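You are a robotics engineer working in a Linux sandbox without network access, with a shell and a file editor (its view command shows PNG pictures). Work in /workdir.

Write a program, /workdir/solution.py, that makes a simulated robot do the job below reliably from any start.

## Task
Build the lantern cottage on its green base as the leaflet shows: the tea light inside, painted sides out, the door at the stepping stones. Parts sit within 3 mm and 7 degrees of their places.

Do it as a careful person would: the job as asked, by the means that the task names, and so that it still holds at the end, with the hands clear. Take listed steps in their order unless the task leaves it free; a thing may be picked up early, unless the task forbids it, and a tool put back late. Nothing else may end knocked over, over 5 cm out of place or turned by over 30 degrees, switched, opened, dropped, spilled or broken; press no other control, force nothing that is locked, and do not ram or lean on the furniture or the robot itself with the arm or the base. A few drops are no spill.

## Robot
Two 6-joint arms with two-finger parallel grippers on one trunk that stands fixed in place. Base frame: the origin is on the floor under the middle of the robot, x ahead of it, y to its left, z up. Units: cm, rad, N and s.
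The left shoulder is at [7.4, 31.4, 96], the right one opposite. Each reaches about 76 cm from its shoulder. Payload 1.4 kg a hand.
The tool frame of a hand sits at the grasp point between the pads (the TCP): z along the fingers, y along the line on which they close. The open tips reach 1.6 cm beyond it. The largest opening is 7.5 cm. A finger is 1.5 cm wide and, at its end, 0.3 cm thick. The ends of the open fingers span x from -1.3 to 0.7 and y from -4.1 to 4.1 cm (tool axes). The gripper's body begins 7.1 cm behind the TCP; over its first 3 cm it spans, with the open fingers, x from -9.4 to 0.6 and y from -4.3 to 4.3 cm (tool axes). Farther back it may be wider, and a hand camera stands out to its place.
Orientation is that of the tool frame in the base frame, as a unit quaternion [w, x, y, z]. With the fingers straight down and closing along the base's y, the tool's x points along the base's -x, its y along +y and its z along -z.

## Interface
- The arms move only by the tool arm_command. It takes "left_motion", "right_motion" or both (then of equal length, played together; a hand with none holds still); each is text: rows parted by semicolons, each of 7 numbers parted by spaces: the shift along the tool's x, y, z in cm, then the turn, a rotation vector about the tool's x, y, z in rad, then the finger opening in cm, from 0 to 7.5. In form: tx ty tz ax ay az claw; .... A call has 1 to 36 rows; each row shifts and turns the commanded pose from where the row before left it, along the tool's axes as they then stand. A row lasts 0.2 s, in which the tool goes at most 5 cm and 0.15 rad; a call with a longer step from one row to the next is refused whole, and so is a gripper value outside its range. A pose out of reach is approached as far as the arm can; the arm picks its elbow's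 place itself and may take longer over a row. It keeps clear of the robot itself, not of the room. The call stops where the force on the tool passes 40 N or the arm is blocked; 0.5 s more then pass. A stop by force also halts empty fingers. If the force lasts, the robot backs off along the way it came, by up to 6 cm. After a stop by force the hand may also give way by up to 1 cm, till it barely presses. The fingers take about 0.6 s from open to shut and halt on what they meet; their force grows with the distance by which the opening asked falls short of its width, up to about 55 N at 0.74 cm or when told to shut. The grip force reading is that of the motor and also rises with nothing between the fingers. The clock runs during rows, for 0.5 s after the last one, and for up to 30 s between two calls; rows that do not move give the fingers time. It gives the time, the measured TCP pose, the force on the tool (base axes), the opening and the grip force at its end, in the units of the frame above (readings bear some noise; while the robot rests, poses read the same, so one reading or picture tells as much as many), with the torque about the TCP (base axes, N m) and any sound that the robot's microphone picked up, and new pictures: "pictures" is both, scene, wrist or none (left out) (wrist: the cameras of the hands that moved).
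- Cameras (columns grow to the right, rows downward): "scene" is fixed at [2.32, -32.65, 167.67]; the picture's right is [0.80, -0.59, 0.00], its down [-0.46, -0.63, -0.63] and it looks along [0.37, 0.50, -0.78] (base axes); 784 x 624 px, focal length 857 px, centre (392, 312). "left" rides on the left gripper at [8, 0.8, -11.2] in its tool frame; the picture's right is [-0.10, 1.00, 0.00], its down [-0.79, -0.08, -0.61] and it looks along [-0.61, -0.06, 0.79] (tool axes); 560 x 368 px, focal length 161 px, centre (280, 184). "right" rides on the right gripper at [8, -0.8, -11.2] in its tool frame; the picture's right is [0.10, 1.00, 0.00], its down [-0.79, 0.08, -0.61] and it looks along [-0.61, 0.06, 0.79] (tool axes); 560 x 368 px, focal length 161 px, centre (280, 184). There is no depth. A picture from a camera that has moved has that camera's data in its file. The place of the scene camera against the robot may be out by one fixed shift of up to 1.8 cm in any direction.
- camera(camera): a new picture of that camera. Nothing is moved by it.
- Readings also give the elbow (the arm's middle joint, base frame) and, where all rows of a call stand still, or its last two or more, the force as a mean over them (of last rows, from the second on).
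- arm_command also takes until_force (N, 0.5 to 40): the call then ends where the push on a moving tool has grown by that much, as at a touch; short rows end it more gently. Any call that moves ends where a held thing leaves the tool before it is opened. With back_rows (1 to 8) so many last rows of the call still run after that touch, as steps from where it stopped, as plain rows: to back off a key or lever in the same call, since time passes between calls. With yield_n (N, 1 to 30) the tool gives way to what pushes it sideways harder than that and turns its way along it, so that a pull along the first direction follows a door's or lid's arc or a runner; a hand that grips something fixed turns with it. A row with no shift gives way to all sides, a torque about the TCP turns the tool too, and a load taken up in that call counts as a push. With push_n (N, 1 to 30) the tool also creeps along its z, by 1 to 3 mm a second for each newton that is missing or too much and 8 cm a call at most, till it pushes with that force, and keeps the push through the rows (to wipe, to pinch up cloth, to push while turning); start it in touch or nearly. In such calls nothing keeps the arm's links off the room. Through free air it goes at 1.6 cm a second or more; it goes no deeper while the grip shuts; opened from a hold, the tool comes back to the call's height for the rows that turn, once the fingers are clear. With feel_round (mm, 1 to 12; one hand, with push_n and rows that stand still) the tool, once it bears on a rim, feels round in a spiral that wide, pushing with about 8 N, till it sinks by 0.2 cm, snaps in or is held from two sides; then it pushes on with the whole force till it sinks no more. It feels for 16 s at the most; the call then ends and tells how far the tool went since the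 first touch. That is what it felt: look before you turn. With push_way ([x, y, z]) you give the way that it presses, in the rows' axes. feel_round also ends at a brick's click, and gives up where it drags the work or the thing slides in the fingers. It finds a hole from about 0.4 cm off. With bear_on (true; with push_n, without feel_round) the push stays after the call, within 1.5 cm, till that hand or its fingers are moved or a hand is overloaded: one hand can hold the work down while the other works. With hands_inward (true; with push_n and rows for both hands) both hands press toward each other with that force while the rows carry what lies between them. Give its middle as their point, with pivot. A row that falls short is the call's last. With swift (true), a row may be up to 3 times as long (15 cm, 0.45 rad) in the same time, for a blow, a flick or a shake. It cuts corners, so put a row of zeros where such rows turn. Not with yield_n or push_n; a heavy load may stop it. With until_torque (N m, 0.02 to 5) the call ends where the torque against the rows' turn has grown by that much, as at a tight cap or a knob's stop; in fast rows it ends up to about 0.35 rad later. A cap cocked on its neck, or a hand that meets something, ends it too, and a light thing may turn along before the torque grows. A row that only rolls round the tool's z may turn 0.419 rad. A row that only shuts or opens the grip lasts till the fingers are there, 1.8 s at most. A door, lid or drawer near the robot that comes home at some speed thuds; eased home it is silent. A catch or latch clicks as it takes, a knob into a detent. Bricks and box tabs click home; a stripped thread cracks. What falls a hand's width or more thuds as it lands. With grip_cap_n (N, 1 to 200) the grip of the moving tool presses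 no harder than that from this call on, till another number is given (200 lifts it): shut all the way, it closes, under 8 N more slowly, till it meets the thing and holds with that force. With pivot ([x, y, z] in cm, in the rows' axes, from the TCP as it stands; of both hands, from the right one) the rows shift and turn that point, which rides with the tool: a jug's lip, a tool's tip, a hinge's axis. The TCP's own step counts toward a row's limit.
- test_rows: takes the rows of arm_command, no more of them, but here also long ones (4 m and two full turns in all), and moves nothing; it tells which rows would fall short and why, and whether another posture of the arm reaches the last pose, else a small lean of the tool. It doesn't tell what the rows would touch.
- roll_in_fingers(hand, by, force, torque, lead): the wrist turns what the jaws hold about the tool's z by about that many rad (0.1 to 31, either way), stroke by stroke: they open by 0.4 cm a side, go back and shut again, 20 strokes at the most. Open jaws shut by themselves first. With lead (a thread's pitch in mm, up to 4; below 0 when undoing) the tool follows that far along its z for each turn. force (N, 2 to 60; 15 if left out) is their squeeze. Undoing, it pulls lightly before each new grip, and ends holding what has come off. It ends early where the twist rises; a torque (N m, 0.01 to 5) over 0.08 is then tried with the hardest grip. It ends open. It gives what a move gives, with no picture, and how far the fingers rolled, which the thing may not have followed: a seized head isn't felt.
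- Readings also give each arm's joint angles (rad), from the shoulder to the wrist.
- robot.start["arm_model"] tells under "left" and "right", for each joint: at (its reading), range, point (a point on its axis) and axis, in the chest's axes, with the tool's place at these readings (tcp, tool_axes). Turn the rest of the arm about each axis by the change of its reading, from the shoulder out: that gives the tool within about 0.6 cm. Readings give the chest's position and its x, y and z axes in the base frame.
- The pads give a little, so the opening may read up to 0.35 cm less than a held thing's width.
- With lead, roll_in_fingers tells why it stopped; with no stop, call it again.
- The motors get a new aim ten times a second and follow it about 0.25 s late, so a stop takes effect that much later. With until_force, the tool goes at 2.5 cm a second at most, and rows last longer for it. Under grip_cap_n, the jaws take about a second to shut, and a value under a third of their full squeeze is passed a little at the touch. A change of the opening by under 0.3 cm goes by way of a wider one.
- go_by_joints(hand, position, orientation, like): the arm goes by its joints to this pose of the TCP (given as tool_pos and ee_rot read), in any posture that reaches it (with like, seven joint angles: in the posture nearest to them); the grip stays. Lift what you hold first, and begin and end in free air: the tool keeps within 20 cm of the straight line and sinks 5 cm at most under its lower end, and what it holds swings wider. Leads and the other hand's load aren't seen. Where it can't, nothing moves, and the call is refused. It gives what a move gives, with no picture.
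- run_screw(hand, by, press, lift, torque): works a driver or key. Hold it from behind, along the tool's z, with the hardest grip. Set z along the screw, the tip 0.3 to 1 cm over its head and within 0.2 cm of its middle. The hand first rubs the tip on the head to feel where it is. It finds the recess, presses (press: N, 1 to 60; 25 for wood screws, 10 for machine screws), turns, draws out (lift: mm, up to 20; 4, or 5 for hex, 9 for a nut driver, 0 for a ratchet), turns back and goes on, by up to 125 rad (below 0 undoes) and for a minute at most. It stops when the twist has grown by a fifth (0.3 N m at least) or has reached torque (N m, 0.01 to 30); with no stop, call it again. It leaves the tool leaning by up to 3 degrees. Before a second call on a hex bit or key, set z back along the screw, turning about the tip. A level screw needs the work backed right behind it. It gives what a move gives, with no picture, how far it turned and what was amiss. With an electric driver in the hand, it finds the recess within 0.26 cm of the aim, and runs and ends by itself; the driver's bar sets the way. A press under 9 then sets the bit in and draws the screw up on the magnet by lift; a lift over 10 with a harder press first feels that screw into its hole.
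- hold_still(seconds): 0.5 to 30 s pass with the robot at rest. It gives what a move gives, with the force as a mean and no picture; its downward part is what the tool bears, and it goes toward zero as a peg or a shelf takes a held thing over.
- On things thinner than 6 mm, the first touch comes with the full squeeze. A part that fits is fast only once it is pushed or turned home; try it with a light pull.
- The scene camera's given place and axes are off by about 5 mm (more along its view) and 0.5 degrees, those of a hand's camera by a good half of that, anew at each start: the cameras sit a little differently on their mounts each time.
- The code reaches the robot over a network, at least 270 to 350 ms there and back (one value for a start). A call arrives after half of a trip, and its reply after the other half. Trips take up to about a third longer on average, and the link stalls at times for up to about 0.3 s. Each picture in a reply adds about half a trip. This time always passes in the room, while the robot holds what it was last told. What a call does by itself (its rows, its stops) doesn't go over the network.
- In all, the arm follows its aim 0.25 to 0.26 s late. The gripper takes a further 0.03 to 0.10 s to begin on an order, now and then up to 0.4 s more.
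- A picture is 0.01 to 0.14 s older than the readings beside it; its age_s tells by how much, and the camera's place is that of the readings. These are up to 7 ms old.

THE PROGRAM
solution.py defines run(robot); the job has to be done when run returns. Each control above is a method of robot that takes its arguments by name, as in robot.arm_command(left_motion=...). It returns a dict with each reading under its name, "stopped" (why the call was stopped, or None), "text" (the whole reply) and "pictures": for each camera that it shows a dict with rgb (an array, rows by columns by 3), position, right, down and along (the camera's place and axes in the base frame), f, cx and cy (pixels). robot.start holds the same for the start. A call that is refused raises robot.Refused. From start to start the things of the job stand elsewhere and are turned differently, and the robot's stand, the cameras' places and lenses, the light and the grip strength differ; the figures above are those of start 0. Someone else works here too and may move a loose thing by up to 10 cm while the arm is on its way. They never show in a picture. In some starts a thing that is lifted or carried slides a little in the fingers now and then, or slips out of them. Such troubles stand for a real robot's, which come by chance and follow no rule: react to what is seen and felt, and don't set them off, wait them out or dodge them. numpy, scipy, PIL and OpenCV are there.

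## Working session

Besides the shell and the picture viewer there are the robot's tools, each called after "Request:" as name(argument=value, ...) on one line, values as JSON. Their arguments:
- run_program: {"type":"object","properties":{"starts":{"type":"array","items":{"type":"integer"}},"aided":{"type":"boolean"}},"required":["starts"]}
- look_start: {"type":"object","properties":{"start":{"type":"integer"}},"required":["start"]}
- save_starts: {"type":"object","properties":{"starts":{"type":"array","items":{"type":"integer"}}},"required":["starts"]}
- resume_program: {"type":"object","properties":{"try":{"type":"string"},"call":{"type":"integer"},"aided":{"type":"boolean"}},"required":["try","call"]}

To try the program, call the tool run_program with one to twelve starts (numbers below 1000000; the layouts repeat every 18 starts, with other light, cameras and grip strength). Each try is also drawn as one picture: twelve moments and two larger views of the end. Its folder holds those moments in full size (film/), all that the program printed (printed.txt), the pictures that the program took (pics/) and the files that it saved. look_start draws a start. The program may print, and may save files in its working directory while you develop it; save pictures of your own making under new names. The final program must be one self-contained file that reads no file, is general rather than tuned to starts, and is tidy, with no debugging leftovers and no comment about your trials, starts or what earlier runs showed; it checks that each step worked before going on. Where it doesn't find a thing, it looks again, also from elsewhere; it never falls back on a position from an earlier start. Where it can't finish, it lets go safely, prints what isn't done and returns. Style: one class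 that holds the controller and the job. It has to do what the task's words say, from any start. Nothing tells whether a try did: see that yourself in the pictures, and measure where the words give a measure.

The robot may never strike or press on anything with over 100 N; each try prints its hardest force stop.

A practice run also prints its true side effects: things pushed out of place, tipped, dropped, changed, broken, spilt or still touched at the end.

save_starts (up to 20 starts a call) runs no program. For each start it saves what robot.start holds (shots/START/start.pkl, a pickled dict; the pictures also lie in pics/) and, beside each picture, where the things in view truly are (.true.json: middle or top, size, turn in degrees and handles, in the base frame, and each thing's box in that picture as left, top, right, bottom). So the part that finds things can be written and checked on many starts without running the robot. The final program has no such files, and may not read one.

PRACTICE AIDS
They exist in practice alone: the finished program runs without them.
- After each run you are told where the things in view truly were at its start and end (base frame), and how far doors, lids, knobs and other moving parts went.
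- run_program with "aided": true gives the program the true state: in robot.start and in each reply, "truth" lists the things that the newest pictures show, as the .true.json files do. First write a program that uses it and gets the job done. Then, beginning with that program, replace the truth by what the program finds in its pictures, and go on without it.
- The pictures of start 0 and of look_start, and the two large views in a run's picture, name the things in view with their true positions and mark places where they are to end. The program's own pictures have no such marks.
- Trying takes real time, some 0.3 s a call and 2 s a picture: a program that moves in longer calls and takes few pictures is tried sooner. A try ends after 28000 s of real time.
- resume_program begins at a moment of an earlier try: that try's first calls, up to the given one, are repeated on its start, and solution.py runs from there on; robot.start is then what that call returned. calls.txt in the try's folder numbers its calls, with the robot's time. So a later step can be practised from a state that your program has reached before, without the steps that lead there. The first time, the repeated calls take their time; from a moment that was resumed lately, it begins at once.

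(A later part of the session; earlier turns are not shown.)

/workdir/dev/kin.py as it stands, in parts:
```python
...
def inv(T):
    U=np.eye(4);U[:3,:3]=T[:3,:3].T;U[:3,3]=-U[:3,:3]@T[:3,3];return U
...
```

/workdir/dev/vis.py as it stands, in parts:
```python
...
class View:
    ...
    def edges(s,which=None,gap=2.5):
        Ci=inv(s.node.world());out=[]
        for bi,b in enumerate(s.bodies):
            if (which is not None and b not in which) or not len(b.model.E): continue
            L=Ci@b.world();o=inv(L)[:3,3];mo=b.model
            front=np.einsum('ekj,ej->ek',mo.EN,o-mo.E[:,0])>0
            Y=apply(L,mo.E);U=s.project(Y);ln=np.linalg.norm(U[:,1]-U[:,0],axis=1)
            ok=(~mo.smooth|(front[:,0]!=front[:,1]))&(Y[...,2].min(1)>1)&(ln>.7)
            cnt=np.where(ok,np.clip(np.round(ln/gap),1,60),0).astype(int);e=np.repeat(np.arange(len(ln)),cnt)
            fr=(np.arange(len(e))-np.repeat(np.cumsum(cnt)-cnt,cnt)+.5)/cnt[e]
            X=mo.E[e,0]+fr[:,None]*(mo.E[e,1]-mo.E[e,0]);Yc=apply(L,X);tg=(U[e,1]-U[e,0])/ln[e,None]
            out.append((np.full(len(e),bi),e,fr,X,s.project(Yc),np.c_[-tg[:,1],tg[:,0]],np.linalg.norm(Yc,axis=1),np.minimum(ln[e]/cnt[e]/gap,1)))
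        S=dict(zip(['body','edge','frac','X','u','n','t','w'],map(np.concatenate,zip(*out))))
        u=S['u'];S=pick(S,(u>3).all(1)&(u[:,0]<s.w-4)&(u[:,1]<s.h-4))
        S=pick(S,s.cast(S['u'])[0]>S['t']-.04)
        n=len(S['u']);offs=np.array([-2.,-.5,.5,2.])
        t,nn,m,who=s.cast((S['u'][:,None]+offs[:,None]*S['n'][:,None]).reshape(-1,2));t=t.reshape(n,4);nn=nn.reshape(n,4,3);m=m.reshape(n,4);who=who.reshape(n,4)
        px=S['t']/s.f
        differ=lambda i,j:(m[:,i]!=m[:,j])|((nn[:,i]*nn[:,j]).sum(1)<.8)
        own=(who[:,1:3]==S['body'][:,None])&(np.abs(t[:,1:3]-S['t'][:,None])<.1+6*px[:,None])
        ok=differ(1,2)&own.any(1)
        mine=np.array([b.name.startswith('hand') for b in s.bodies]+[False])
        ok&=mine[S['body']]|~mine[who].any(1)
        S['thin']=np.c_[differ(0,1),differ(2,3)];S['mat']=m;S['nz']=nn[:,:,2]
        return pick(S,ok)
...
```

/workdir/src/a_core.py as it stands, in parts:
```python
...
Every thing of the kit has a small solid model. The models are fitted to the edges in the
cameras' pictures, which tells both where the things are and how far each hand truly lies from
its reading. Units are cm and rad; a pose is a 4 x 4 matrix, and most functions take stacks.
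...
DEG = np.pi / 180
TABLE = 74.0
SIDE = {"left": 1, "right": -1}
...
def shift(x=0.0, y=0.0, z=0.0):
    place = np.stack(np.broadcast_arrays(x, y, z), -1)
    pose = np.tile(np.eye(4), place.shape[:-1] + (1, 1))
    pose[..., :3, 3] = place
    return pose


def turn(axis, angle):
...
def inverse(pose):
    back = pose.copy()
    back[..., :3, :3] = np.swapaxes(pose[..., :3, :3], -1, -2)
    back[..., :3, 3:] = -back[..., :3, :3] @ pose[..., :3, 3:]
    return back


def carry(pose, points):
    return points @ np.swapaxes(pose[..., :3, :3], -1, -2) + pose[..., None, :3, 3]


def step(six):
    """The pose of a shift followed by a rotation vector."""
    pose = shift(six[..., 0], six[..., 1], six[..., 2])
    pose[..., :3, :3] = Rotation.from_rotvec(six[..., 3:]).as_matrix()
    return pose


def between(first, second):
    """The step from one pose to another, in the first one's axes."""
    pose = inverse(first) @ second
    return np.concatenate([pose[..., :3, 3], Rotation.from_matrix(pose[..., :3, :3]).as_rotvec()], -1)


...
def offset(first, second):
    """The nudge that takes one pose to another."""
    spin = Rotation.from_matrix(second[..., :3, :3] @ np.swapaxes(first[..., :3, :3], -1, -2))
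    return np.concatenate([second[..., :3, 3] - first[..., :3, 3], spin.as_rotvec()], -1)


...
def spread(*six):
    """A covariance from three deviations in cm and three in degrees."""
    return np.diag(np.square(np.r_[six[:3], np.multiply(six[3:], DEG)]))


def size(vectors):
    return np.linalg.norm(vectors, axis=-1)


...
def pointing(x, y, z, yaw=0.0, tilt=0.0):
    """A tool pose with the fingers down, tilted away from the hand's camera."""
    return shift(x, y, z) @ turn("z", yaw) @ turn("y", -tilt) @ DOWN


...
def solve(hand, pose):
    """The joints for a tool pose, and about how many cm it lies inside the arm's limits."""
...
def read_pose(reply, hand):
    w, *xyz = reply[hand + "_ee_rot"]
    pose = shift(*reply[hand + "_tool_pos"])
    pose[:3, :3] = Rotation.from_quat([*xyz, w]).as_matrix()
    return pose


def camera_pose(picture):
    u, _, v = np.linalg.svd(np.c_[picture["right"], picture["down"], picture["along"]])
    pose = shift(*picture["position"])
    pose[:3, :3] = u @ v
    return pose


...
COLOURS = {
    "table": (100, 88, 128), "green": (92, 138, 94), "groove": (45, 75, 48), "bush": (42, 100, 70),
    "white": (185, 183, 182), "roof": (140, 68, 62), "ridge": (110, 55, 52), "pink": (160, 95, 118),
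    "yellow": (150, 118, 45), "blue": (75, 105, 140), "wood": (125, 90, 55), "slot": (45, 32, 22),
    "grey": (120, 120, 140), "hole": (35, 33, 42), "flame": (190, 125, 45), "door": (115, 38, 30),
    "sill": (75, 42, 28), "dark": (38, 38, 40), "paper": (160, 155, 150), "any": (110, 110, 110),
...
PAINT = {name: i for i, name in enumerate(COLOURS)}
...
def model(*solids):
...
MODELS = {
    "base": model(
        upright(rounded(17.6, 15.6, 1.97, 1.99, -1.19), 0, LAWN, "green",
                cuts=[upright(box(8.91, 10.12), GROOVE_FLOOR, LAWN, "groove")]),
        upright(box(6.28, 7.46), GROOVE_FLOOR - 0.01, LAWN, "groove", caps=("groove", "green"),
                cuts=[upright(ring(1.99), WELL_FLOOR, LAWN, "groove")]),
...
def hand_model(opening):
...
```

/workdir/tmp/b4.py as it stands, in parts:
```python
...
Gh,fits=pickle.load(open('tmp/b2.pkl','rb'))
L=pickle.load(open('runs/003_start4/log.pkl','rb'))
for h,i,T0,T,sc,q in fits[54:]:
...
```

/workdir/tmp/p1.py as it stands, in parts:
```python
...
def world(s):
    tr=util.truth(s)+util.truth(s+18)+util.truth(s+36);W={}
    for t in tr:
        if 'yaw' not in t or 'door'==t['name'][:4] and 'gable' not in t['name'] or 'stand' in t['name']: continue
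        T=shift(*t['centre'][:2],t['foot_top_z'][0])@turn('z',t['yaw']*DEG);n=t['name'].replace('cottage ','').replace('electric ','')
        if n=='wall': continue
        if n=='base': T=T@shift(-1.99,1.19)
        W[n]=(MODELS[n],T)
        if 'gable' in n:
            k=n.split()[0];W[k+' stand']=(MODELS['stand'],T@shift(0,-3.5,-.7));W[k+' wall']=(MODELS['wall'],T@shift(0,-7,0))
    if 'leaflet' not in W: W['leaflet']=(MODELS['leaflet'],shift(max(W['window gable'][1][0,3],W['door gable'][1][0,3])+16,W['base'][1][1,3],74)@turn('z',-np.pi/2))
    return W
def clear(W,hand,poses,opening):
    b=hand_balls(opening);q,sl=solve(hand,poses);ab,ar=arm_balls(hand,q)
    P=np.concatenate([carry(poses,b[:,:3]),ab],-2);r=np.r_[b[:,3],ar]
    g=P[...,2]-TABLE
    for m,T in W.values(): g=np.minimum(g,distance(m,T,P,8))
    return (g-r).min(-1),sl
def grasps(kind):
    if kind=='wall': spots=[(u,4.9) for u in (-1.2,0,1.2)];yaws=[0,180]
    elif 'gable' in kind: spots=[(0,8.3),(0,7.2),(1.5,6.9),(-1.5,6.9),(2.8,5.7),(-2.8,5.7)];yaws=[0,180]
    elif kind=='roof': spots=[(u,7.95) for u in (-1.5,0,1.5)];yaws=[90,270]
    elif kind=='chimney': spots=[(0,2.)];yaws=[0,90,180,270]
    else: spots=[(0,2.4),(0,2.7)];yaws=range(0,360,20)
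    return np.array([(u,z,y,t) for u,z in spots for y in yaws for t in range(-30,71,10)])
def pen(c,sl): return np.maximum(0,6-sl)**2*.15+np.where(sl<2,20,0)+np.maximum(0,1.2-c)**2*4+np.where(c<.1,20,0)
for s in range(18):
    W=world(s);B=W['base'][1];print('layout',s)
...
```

```bash
cd /workdir && python - <<'E'
s=open('tmp/p1.py').read()
head=s[:s.index('for s in range(18):')]
head=head.replace("range(-30,71,10)","range(-40,81,10)")
open('tmp/pw.py','w').write(head)
open('tmp/p2.py','w').write('''
import sys;sys.path.insert(0,'tmp')
from pw import *
for s in map(int,sys.argv[1:]):
    W=world(s);B=W['base'][1];print('layout',s)
    for name in ['tea light','window gable','window wall','door wall','door gable','roof','chimney']:
        kind='wall' if 'wall' in name else name
        if kind=='tea light': W[name]=(W[name][0],B@shift(z=1.17));continue
        if kind=='window gable': goals=[B@shift(0,4.39,1.11)@turn('z',np.pi)]
        if kind=='wall': k=1 if name=='window wall' else -1;goals=[B@shift(k*3.8,0,1.11)@turn('z',k*np.pi/2)]
        if kind=='door gable': goals=[B@shift(0,-4.39,1.11)]
        if kind=='roof': goals=[B@shift(z=5.7)]
        if kind=='chimney': goals=B@shift(0,3.59,5.7+7.79)@turn('z',np.arange(4)*np.pi/2)
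        goals=np.array(goals);g=grasps(kind);G=turn('z',g[:,2]*DEG)@pointing(0,0,g[:,1],0,g[:,3]*DEG);G=(shift(0,g[:,0]) if kind=='roof' else shift(g[:,0]))@G
        pan=kind=='wall' or 'gable' in kind
        l1=np.array([0,-5,5,-10,10,-14,14] if pan else [0]);l2=np.array([0,-3,3,-6,6] if pan else [0])
        op={'tea light':6.5,'chimney':5,'roof':4.5}.get(kind,4);th={'tea light':3.8,'chimney':2.3}.get(kind,1.2)
        P=[];Q=[];W2={k:v for k,v in W.items() if k!=name};gc=((g[:,3]-10)/35)**2+(g[:,0]/1.5)**2
        for h in SIDE:
            A=(W[name][1]@turn('x',l1*DEG))[None]@G[:,None];c,sl=clear(W2,h,A,op);sl=np.minimum(sl,solve(h,shift(z=2.5)@A)[1])
            c1=pen(c,sl)+(l1/8)**2+gc[:,None];k,i=np.unravel_index(c1.argmin(),c1.shape);P.append((c1[k,i],h,g[k],l1[i],sl[k,i],c[k,i]))
            Z=(goals[:,None]@turn('x',l2*DEG)).reshape(-1,4,4)[None]@G[:,None];cz,sz=clear(W2,h,Z,th+1.5);sz=np.minimum(sz,solve(h,shift(z=3)@Z)[1])
            c2=pen(cz,sz)+np.tile((l2/3)**2,len(goals))+gc[:,None];k,i=np.unravel_index(c2.argmin(),c2.shape);Q.append((c2[k,i],h,g[k],l2[i%len(l2)],sz[k,i],cz[k,i]))
        p=min(P,key=lambda b:b[0]);q=min(Q,key=lambda b:b[0]);W[name]=(W[name][0],goals[0])
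        if max(p[0],q[0])>2.5: print('  %-13s'%name,'pick %5.1f %-5s %-26s lean %3d slack %4.1f clr %4.1f'%p,' | place %5.1f %-5s %-26s lean %3d slack %4.1f clr %4.1f'%q,'<<<<' if max(p[0],q[0])>8 else '')
''')
E
export OMP_NUM_THREADS=1 OPENBLAS_NUM_THREADS=1; python tmp/p2.py 0 1 2 3 4 5 6 7 8 > tmp/o1.txt & python tmp/p2.py 9 10 11 12 13 14 15 16 17 > tmp/o2.txt; wait; cat tmp/o1.txt tmp/o2.txt
```

```text
layout 0
  chimney       pick  26.6 right [ 0.  2.  0. 40.]          lean   0 slack  0.7 clr  0.6  | place   0.0 left  [ 0.  2.  0. 10.]          lean   0 slack  9.8 clr  1.3 <<<<
layout 1
  window gable  pick   3.1 right [  0.    7.2 180.   40. ]  lean  10 slack  3.7 clr  2.4  | place   3.2 right [ 0.   8.3  0.  70. ]      lean   0 slack  5.1 clr  1.0 
layout 2
layout 3
  door wall     pick   0.0 left  [ 0.   4.9  0.  10. ]      lean   0 slack 12.4 clr  2.1  | place   3.9 left  [  0.    4.9 180.   50. ]  lean   0 slack  2.9 clr  0.7 
layout 4
  window gable  pick   0.3 right [  0.    7.2 180.   20. ]  lean   0 slack  4.9 clr  3.7  | place   4.5 left  [  0.    8.3   0.  -30. ]  lean  -3 slack  2.2 clr  1.1 
  roof          pick  37.0 left  [  0.   8.  90. -10.]      lean   0 slack -4.5 clr  1.6  | place   0.5 left  [ 0.  8. 90. 30.]          lean   0 slack  5.0 clr  2.5 <<<<
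layout 5
layout 6
  window gable  pick   3.0 right [  0.    7.2 180.   40. ]  lean  10 slack  3.8 clr  2.4  | place   0.3 left  [  0.    8.3 180.   30. ]  lean   0 slack  8.3 clr  4.3 
  window wall   pick   0.5 right [  0.    4.9 180.   30. ]  lean   0 slack  5.1 clr  2.6  | place   8.0 right [-1.2  4.9  0.  50. ]      lean  -6 slack  2.3 clr  1.3 <<<<
  roof          pick   0.0 left  [ 0.  8. 90. 10.]          lean   0 slack  8.7 clr  6.4  | place   2.6 right [ 0.  8. 90. 60.]          lean   0 slack  4.1 clr  2.7 
layout 7
layout 8
  chimney       pick  33.7 left  [  0.   2. 270.  30.]      lean   0 slack -2.0 clr  0.2  | place   0.7 left  [ 0.  2.  0. 40.]          lean   0 slack  6.0 clr  1.3 <<<<
layout 9
  window gable  pick   1.5 right [0.  7.2 0.  0. ]          lean   5 slack  3.4 clr  3.2  | place   4.4 left  [  0.    7.2   0.  -40. ]  lean  -3 slack  3.0 clr  3.3 
layout 10
layout 11
layout 12
layout 13
  window gable  pick   2.7 right [  0.    7.2 180.   40. ]  lean  10 slack  4.5 clr  2.4  | place   4.5 left  [  0.    7.2   0.  -30. ]  lean  -3 slack  2.2 clr  3.2 
layout 14
layout 15
layout 16
layout 17
  window gable  pick   2.5 right [  0.    7.2 180.   60. ]  lean   5 slack  5.2 clr  2.9  | place   0.0 left  [ 0.   8.3  0.  10. ]      lean   0 slack 13.4 clr  4.3 
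  door gable    pick   3.5 left  [  0.    7.2 180.   20. ]  lean  14 slack  4.5 clr  4.2  | place   0.0 left  [  0.    8.3 180.   10. ]  lean   0 slack  6.2 clr  2.3 
```

```bash
cd /workdir && cat > src/b_vision.py <<'E'


# ---------------------------------------------------------------- frames and views

def frame(name, pose, cov=None, parent=None, shape=None):
    """Something with an uncertain pose, which may ride on a parent and may have a solid model."""
    return Record(name=name, pose=pose, cov=cov, parent=parent, shape=shape)


def lineage(item):
    return [item] + (lineage(item.parent) if item.parent else [])


def where(item):
    return where(item.parent) @ item.pose if item.parent else item.pose


def view_of(picture, camera, bodies):
    return Record(camera=camera, bodies=bodies, image=picture["rgb"].astype(np.float32), focal=picture["f"],
                  centre=np.array([picture["cx"], picture["cy"]]) - 0.5, limits=np.array(picture["rgb"].shape[1::-1]))


def project(view, points):
    return points[..., :2] / np.maximum(points[..., 2:], 1e-3) * view.focal + view.centre


def rays(view, pixels):
    ways = np.c_[(pixels - view.centre) / view.focal, np.ones(len(pixels))]
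    return ways / size(ways)[:, None]


def sample(image, pixels):
    grid = pixels.astype(np.float32).reshape(len(pixels), -1, 2)
    found = cv2.remap(image, grid[..., 0], grid[..., 1], cv2.INTER_LINEAR, borderMode=cv2.BORDER_REPLICATE)
    return found.reshape(pixels.shape[:-1] + image.shape[2:])


def toward(origin, ways, middle, radius):
    """Which rays pass through a ball."""
    gap = middle - origin
    outside = gap @ gap - radius**2
    return np.nonzero(ways @ gap > np.sqrt(outside))[0] if outside > 0 else np.arange(len(ways))


def passage(solid, origin, ways, grow=0.0):
    """Where rays enter and leave a convex solid, and by which faces."""
    slope = ways @ solid.normals.T
    slope[np.abs(slope) < 1e-9] = 1e-9
    depth = (solid.levels + grow - solid.normals @ origin) / slope
    enter, leave = np.where(slope < 0, depth, -1e9), np.where(slope > 0, depth, 1e9)
    return enter.max(1), leave.min(1), enter.argmax(1), leave.argmin(1)


def cast(view, pixels):
    """What the models show at these pixels: depth, normal, paint and the body's number."""
    camera = where(view.camera)
    ways = rays(view, pixels)
    fall = -ways @ camera[2, :3]
    depth = np.where(fall > 0.05, (camera[2, 3] - TABLE) / np.maximum(fall, 0.05), 1e4)
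    normal = np.tile([0.0, 0.0, 1.0], (len(ways), 1))
    paint = np.where(depth < 1e4, PAINT["table"], PAINT["any"])
    owner = np.full(len(ways), -1)
    for number, body in enumerate(view.bodies):
        pose = where(body)
        local = inverse(pose) @ camera
        origin, local_ways = local[:3, 3], ways @ local[:3, :3].T
        near = toward(origin, local_ways, body.shape.middle, body.shape.radius)
        for solid in body.shape.solids if len(near) else ():
            hit = near[toward(origin, local_ways[near], solid.middle, solid.radius)]
            if not len(hit):
                continue
            enter, leave, face, _ = passage(solid, origin, local_ways[hit])
            normals, paints = solid.normals[face], solid.paints[face]
            for cut in solid.cuts:
                start, end, _, inner = passage(cut, origin, local_ways[hit], 1e-3)
                inside = (start <= enter) & (enter < end)
                enter = np.where(inside, end, enter)
                normals[inside], paints[inside] = -cut.normals[inner[inside]], cut.paints[inner[inside]]
            first = (0 < enter) & (enter < leave) & (enter < depth[hit])
            hit = hit[first]
            depth[hit], paint[hit], owner[hit] = enter[first], paints[first], number
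            normal[hit] = normals[first] @ pose[:3, :3].T
    return depth, normal, paint, owner


def keep(marks, which):
    return Record(**{name: values[which] for name, values in vars(marks).items()})


def edge_marks(view, names, gap):
    """Points on the visible edges of the named bodies, with the paints on their two sides."""
    to_camera = inverse(where(view.camera))
    rows = []
    for number, body in enumerate(view.bodies):
        if body.name not in names:
            continue
        shape, pose = body.shape, to_camera @ where(body)
        front = np.einsum("ekj,ej->ek", shape.flanks, inverse(pose)[:3, 3] - shape.edges[:, 0]) > 0
        ends = carry(pose, shape.edges)
        run = np.diff(project(view, ends), axis=1)[:, 0]
        length = size(run)
        shown = (~shape.smooth | (front[:, 0] != front[:, 1])) & (ends[..., 2].min(1) > 1) & (length > 0.7)
        count = np.where(shown, np.clip(np.round(length / gap), 1, 60), 0).astype(int)
        edge = np.repeat(np.arange(len(count)), count)
        part = (np.arange(len(edge)) - np.repeat(np.cumsum(count) - count, count) + 0.5) / count[edge]
        point = shape.edges[edge, 0] + part[:, None] * (shape.edges[edge, 1] - shape.edges[edge, 0])
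        seen = carry(pose, point)
        rows.append((np.full(len(edge), number), point, project(view, seen), size(seen),
                     run[edge, ::-1] * (-1, 1) / length[edge, None], np.minimum(length[edge] / count[edge] / gap, 1)))
    if not rows:
        return None
    marks = Record(**dict(zip(("body", "point", "pixel", "depth", "across", "weight"), map(np.concatenate, zip(*rows)))))
    marks = keep(marks, ((marks.pixel > 3) & (marks.pixel < view.limits - 4)).all(1))
    marks = keep(marks, cast(view, marks.pixel)[0] > marks.depth - 0.04)
    beside = marks.pixel[:, None] + np.array([-2, -0.5, 0.5, 2])[:, None] * marks.across[:, None]
    depth, normal, paint, owner = (found.reshape((-1, 4) + found.shape[1:])
                                   for found in cast(view, beside.reshape(-1, 2)))
    change = (paint[:, 1:] != paint[:, :-1]) | ((normal[:, 1:] * normal[:, :-1]).sum(-1) < 0.8)
    own = (owner == marks.body[:, None]) & (np.abs(depth / marks.depth[:, None] - 1) < 0.005 + 6 / view.focal)
    robot = np.array([body.name.startswith(tuple(SIDE)) for body in view.bodies] + [False])
    marks.paint = paint
    marks.weight *= np.where(change[:, 0] | change[:, 2], 0.25, 1)
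    marks = keep(marks, change[:, 1] & own[:, 1:3].any(1) & (robot[marks.body] | ~robot[owner].any(1)))
    return marks if len(marks.body) else None


def tone(colour):
    """Log colour as red and blue against green, and brightness."""
    level = np.log(np.maximum(colour, 0) + 8.0)
    return np.stack([level[..., 0] - level[..., 1], level[..., 2] - level[..., 1], level.mean(-1)], -1)


TONES = tone(np.array(list(COLOURS.values()), float))


def mismatch(found, paint):
    """How unlike a paint a tone is; gloss may wash its colour out."""
    hue, wanted = found[..., :2], TONES[paint][..., :2]
    strength = np.clip((hue * wanted).sum(-1) / ((wanted**2).sum(-1) + 1e-4), 0.55, 1.35)
    miss = ((hue - strength[..., None] * wanted)**2).sum(-1) / 0.11**2 + ((found[..., 2] - TONES[paint][..., 2]) / 0.6)**2
    return np.where(paint == PAINT["any"], 3.0, miss)


def match_edges(view, marks, reach):
    """Gives each mark its three likeliest edges in the picture, within reach pixels."""
    places = np.arange(-reach - 2, reach + 2.01, 0.5)
    line = marks.pixel[:, None] + places[:, None] * marks.across[:, None]
    along = marks.across[:, None, ::-1] * (1, -1)
    colour = sum(sample(view.image, line + side * along) for side in (-0.9, 0, 0.9)) / 3
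    slope = size(2 * (colour[:, 5:-3] - colour[:, 3:-5]) + colour[:, 6:-2] - colour[:, 2:-6]) / 4
    before, after = tone((colour[:, :-8] + colour[:, 1:-7]) / 2), tone((colour[:, 8:] + colour[:, 7:-1]) / 2)
    paint = marks.paint[:, :, None]
    quality = slope**2 / (slope**2 + 25)
    for found, near, far in ((before, 1, 0), (after, 2, 3)):
        quality *= 0.1 + np.exp(-np.minimum(mismatch(found, paint[:, near]), mismatch(found, paint[:, far])) / 4)
    jump, wanted = after - before, TONES[paint[:, 2]] - TONES[paint[:, 1]]
    contrast = (jump**2 * (0.6, 0.6, 3)).sum(-1)
    expected = (wanted**2 * (1, 1, 0.15)).sum(-1) + 0.02
    agreement = np.clip(2.5 * (jump * wanted * (1, 1, 0.15)).sum(-1) / expected, 0.02, 1)
    quality *= contrast / (contrast + 0.06) * (agreement + (1 - agreement) * 0.02 / expected)
    quality[:, [0, -1]] = 0
    quality[:, 1:-1] *= (slope[:, 1:-1] > slope[:, :-2]) & (slope[:, 1:-1] >= slope[:, 2:])
    best = np.clip(np.argsort(-quality, 1)[:, :3], 1, slope.shape[1] - 2)
    left, top, right = (np.take_along_axis(slope, best + k, 1) for k in (-1, 0, 1))
    marks.found = places[4 + best] + np.clip((left - right) / np.minimum(4 * (left - 2 * top + right), -1e-6), -0.25, 0.25)
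    marks.quality = np.take_along_axis(quality, best, 1)
    return marks


def edge_errors(view, marks, columns, blur):
    """The marks' distances from their edges, their weights, and how the frames would change them."""
    camera = where(view.camera)
    poses = np.array([where(body) for body in view.bodies])[marks.body]
    points = carry(poses, marks.point[:, None])[:, 0]
    seen = carry(inverse(camera), points)
    gaps = ((project(view, seen) - marks.pixel) * marks.across).sum(1)[:, None] - marks.found
    belief = marks.quality * np.exp(-0.5 * (gaps / blur)**2)
    total = belief.sum(1)
    marks.hit = marks.weight * total / (total + 0.04)
    pull = np.c_[marks.across, -(marks.across * seen[:, :2]).sum(1) / seen[:, 2]] * view.focal / seen[:, 2:]
    pull = pull @ camera[:3, :3].T
    slopes = np.zeros((len(points), 6 * len(columns)))
    movers = [(item, marks.body == number, 1) for number in np.unique(marks.body) for item in lineage(view.bodies[number])]
    for item, rows, sign in movers + [(item, slice(None), -1) for item in lineage(view.camera)]:
        if item.name in columns:
            pose = where(item)
            local = pull[rows] @ pose[:3, :3]
            slopes[rows, columns[item.name]] += sign * np.c_[local, np.cross(carry(inverse(pose), points[rows]), local)]
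    return (belief * gaps).sum(1) / (total + 1e-12), marks.hit, slopes


# Stages of a fit: how far to search for edges, and the blurs with which they are weighed, in pixels.
FINE = ((4, (2, 1.2, 0.8)), (2.5, (0.7, 0.6)))
NEAR = ((10, (5, 3.5, 2.5)),) + FINE
WIDE = ((25, (15, 10, 7, 5)), (18, (7, 5))) + NEAR


def fit(views, free, names, stages):
    """Moves the free frames so that the named bodies' edges lie on those in the pictures.

    Returns the free frames' joint covariance, and for each name the length of edge in view
    and the share of it that was found.
    """
    columns = {item.name: slice(6 * i, 6 * i + 6) for i, item in enumerate(free)}
    priors = np.array([item.pose for item in free])
    stiffness = np.zeros((6 * len(free),) * 2)
    for item in free:
        stiffness[columns[item.name], columns[item.name]] = np.linalg.inv(item.cov)
    for reach, blurs in stages:
        marked = [(view, edge_marks(view, names, 2.5 if reach < 5 else 4)) for view in views]
        marked = [(view, match_edges(view, marks, reach)) for view, marks in marked if marks]
        for blur in np.repeat(blurs, 2):
            normal = stiffness.copy()
            pull = stiffness @ between(priors, np.array([item.pose for item in free])).ravel()
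            for view, marks in marked:
                errors, weights, slopes = edge_errors(view, marks, columns, blur)
                weighted = slopes.T * weights / max(blur, 0.9)**2
                normal += weighted @ slopes
                pull += weighted @ errors
            for item, change in zip(free, step(-np.linalg.solve(normal, pull).reshape(-1, 6))):
                item.pose = item.pose @ change
    sums = {name: np.zeros(2) for name in names}
    for view, marks in marked:
        view.marks = marks
        for number in np.unique(marks.body):
            rows = marks.body == number
            sums[view.bodies[number].name] += marks.weight[rows].sum(), marks.hit[rows].sum()
    covariance = np.linalg.inv(normal)
    return ({name: covariance[rows, rows] for name, rows in columns.items()},
            {name: Record(length=length, share=hit / (length + 1e-9)) for name, (length, hit) in sums.items()})
E
cat > tmp/t1.py <<'E'
import sys,time;sys.path.insert(0,'dev')
import util,pickle
exec(open('src/a_core.py').read()+open('src/b_vision.py').read())
np.set_printoptions(precision=2,suppress=True,linewidth=200)
L=pickle.load(open('runs/003_start4/log.pkl','rb'))
def things(tr):
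    W={}
    for t in tr:
        if 'yaw' not in t or t['name'] in('door','door leaf') or t['name'].startswith('door l') or 'stand' in t['name']: continue
        T=shift(*t['centre'][:2],t['foot_top_z'][0])@turn('z',t['yaw']*DEG);n=t['name'].replace('cottage ','').replace('electric ','')
        if n=='wall': continue
        if n=='base': T=T@shift(-1.99,1.19)
        c=spread(.1,.1,.01,.01,.01,.5)
        W[n]=frame(n,T,c,None,MODELS[n])
        if 'gable' in n:
            k=n.split()[0];W[k+' stand']=frame(k+' stand',T@shift(0,-3.5,-.7),c,None,MODELS['stand']);W[k+' wall']=frame(k+' wall',T@shift(0,-7,0),c,None,MODELS['wall'])
    return W
for i,(tag,h,cmd,r) in enumerate(L):
    if tag!='view':continue
    W=things(L[-1][3]['truth']);t=time.time()
    tool=frame(h,read_pose(r,h),spread(1,1,1,4,4,4),None,hand_model(7.5));cam=frame('cam',inverse(tool.pose)@camera_pose(r['pictures'][h]),spread(.3,.3,.3,.3,.3,.3),tool)
    v=view_of(r['pictures'][h],cam,[tool]+list(W.values()))
    fit([v],[cam],[h],NEAR);t1=time.time()
    fit([v],[tool],list(W),WIDE);t2=time.time()
    cov,sc=fit([v],[tool]+list(W.values()),list(W),FINE)
    print(i,'%.2f %.2f %.2f'%(t1-t,t2-t1,time.time()-t2),offset(read_pose(r,h),tool.pose)*[1,1,1,57,57,57],' '.join('%s %d %.2f'%(k[:8],s.length,s.share) for k,s in sc.items() if s.length>10))
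E
OMP_NUM_THREADS=1 python tmp/t1.py
```

```text
80 0.03 0.33 0.11 [-0.12  0.22 -0.27  4.35  0.97 -4.91] base 543 0.92 door gab 127 0.93 door sta 232 0.89 door wal 144 0.91 window g 124 0.86 window s 214 0.82 window w 146 0.85 roof 406 0.92 chimney 11 0.87 tea ligh 25 0.01 leaflet 130 0.81
81 0.03 0.41 0.13 [-2.03  0.97 -2.15  5.62  4.68 -5.17] base 673 0.91 door gab 201 0.93 door sta 276 0.86 door wal 217 0.88 window g 173 0.79 window s 244 0.83 window w 180 0.84 roof 324 0.89 leaflet 84 0.80
82 0.03 0.15 0.06 [-0.26  0.62 -0.03  3.15 -0.37 -5.09] base 571 0.91 door gab 79 0.92 door sta 143 0.85 leaflet 39 0.88
83 0.03 0.15 0.06 [ 0.75 -0.16  0.53  2.39 -1.62 -5.23] base 499 0.93 door sta 131 0.90 door wal 40 0.88 window s 52 0.84 leaflet 89 0.75
84 0.03 0.16 0.06 [-0.39  0.24 -0.47  3.1   1.39 -5.63] base 492 0.93 door gab 70 0.93 door sta 82 0.87 door wal 20 0.94 window g 42 0.73 window s 127 0.77 leaflet 55 0.90
85 0.03 0.15 0.06 [-0.33  0.1  -0.41  3.1   1.06 -5.72] base 654 0.91 door gab 21 0.93 door sta 116 0.86 door wal 43 0.82 leaflet 61 0.92
86 0.03 0.23 0.08 [-0.01  0.37 -0.24  3.74  0.94 -5.26] base 331 0.92 door gab 46 0.94 door sta 116 0.90 door wal 86 0.93 window g 109 0.86 window s 142 0.86 window w 109 0.87 roof 191 0.92 tea ligh 62 0.01 leaflet 128 0.80
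87 0.03 0.19 0.07 [-0.15  0.2  -0.11  3.35  1.67 -5.4 ] base 252 0.89 door gab 79 0.92 door sta 110 0.89 door wal 66 0.89 window g 112 0.81 window s 143 0.82 window w 123 0.86 roof 26 0.92 leaflet 113 0.76
88 0.03 0.18 0.07 [-0.07  0.11 -0.09  3.21  1.7  -5.41] base 283 0.87 door gab 38 0.95 door sta 120 0.90 door wal 102 0.93 window g 102 0.74 window s 162 0.83 window w 105 0.84 roof 34 0.91 leaflet 75 0.75
89 0.03 0.23 0.10 [-0.16  0.01 -0.2   3.4   1.82 -5.15] base 416 0.88 door gab 99 0.94 door sta 145 0.91 door wal 81 0.93 window g 107 0.81 window s 163 0.83 window w 90 0.87 roof 87 0.94 leaflet 150 0.77
90 0.03 0.24 0.09 [-0.23 -0.12 -0.32  4.03  2.09 -4.43] base 681 0.88 door gab 111 0.92 door sta 182 0.89 door wal 105 0.93 window g 39 0.85 window s 113 0.81 window w 15 0.43 roof 194 0.93 chimney 15 0.83 leaflet 158 0.80
91 0.03 0.13 0.05 [-0.57 -0.61 -0.5   2.9   2.33 -5.56] base 80 0.89 door gab 122 0.94 door sta 113 0.87 door wal 72 0.89 roof 86 0.90
92 0.03 0.17 0.06 [-0.18  0.17  0.08  2.46 -0.77 -4.97] base 229 0.84 door gab 91 0.90 door sta 94 0.86 door wal 55 0.85 roof 200 0.87 leaflet 97 0.48
93 0.03 0.21 0.07 [-0.23 -0.37 -0.46  3.33  2.87 -4.08] base 539 0.79 door gab 116 0.91 door sta 201 0.83 door wal 130 0.85 roof 207 0.94 leaflet 152 0.76
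94 0.03 0.19 0.07 [-0.2  -0.45 -0.46  3.33  2.99 -4.09] base 332 0.79 door gab 147 0.90 door sta 241 0.80 door wal 174 0.78 roof 214 0.93 leaflet 108 0.75
95 0.03 0.11 0.06 [ 0.15 -0.47  0.02  2.68  2.92 -4.72] door gab 29 0.84 door sta 66 0.83 door wal 28 0.61 roof 192 0.92
96 0.03 0.10 0.04 [-0.46 -0.86 -0.53  1.7   3.69 -5.26] door sta 89 0.85 roof 343 0.92
97 0.04 0.21 0.08 [-0.22 -0.16 -0.11  1.55  2.21 -5.46] base 257 0.86 door sta 48 0.87 window g 102 0.76 window s 127 0.84 window w 107 0.84 roof 55 0.92 leaflet 97 0.72
98 0.04 0.26 0.10 [-0.05 -0.07  0.05 -2.33 -0.13  2.31] base 308 0.89 door gab 97 0.89 door sta 102 0.82 door wal 86 0.84 window g 28 0.95 window s 82 0.89 window w 47 0.82 roof 136 0.83 chimney 26 0.88 tea ligh 35 0.03 leaflet 58 0.88
99 0.03 0.21 0.08 [-0.17  0.25 -0.04 -2.4   0.3   1.86] base 266 0.91 window g 80 0.94 window s 225 0.92 window w 156 0.88 chimney 32 0.91 tea ligh 73 0.01 leaflet 98 0.92
100 0.04 0.10 0.05 [ 0.05  0.1   0.05 -1.91 -0.18  1.83] window g 11 0.88 window s 44 0.84 tea ligh 53 0.93 leaflet 44 0.51
101 0.03 0.21 0.08 [-0.17 -0.01 -0.06 -2.83  0.37  1.07] base 179 0.92 window g 119 0.82 window s 209 0.89 window w 192 0.84 chimney 54 0.92 tea ligh 11 0.97 leaflet 157 0.87
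102 0.03 0.13 0.05 [-0.14  0.04 -0.11 -2.66  0.37  0.79] base 76 0.92 window g 185 0.86 window s 146 0.90 chimney 69 0.91 leaflet 162 0.86
103 0.03 0.28 0.11 [-0.09 -0.06 -0.04 -2.74 -0.07  1.53] base 502 0.92 door gab 97 0.90 door sta 78 0.89 door wal 12 0.93 window g 69 0.92 window s 151 0.91 window w 48 0.89 roof 84 0.83 chimney 26 0.91 tea ligh 54 0.94 leaflet 132 0.89
104 0.03 0.33 0.13 [-0.06 -0.01 -0.02 -3.01 -0.54  1.38] base 584 0.91 door gab 108 0.92 door sta 124 0.90 door wal 55 0.91 window g 98 0.92 window s 168 0.84 window w 104 0.89 roof 150 0.86 chimney 35 0.84 tea ligh 64 0.91 leaflet 85 0.94
105 0.04 0.18 0.07 [-0.29  0.01 -0.05 -2.69 -2.19  2.  ] base 114 0.90 window g 83 0.91 window s 106 0.84 window w 46 0.92 chimney 56 0.89 leaflet 132 0.76
106 0.03 0.20 0.07 [-0.01 -0.05 -0.04 -3.15 -0.31  1.64] base 376 0.90 window g 98 0.91 window s 180 0.82 window w 114 0.87 tea ligh 37 0.89 leaflet 104 0.87
107 0.04 0.30 0.11 [-0.11  0.05 -0.18 -3.17 -0.73  1.78] base 720 0.90 door gab 30 0.92 door sta 106 0.81 window g 73 0.91 window s 151 0.81 window w 106 0.88 tea ligh 40 0.82 leaflet 144 0.90
108 0.04 0.31 0.12 [-0.01 -0.07 -0.11 -3.02 -0.92  1.65] base 438 0.90 door gab 121 0.92 door sta 167 0.84 door wal 120 0.90 window g 56 0.92 window s 127 0.86 window w 81 0.90 roof 162 0.86 tea ligh 41 0.87 leaflet 70 0.93
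```

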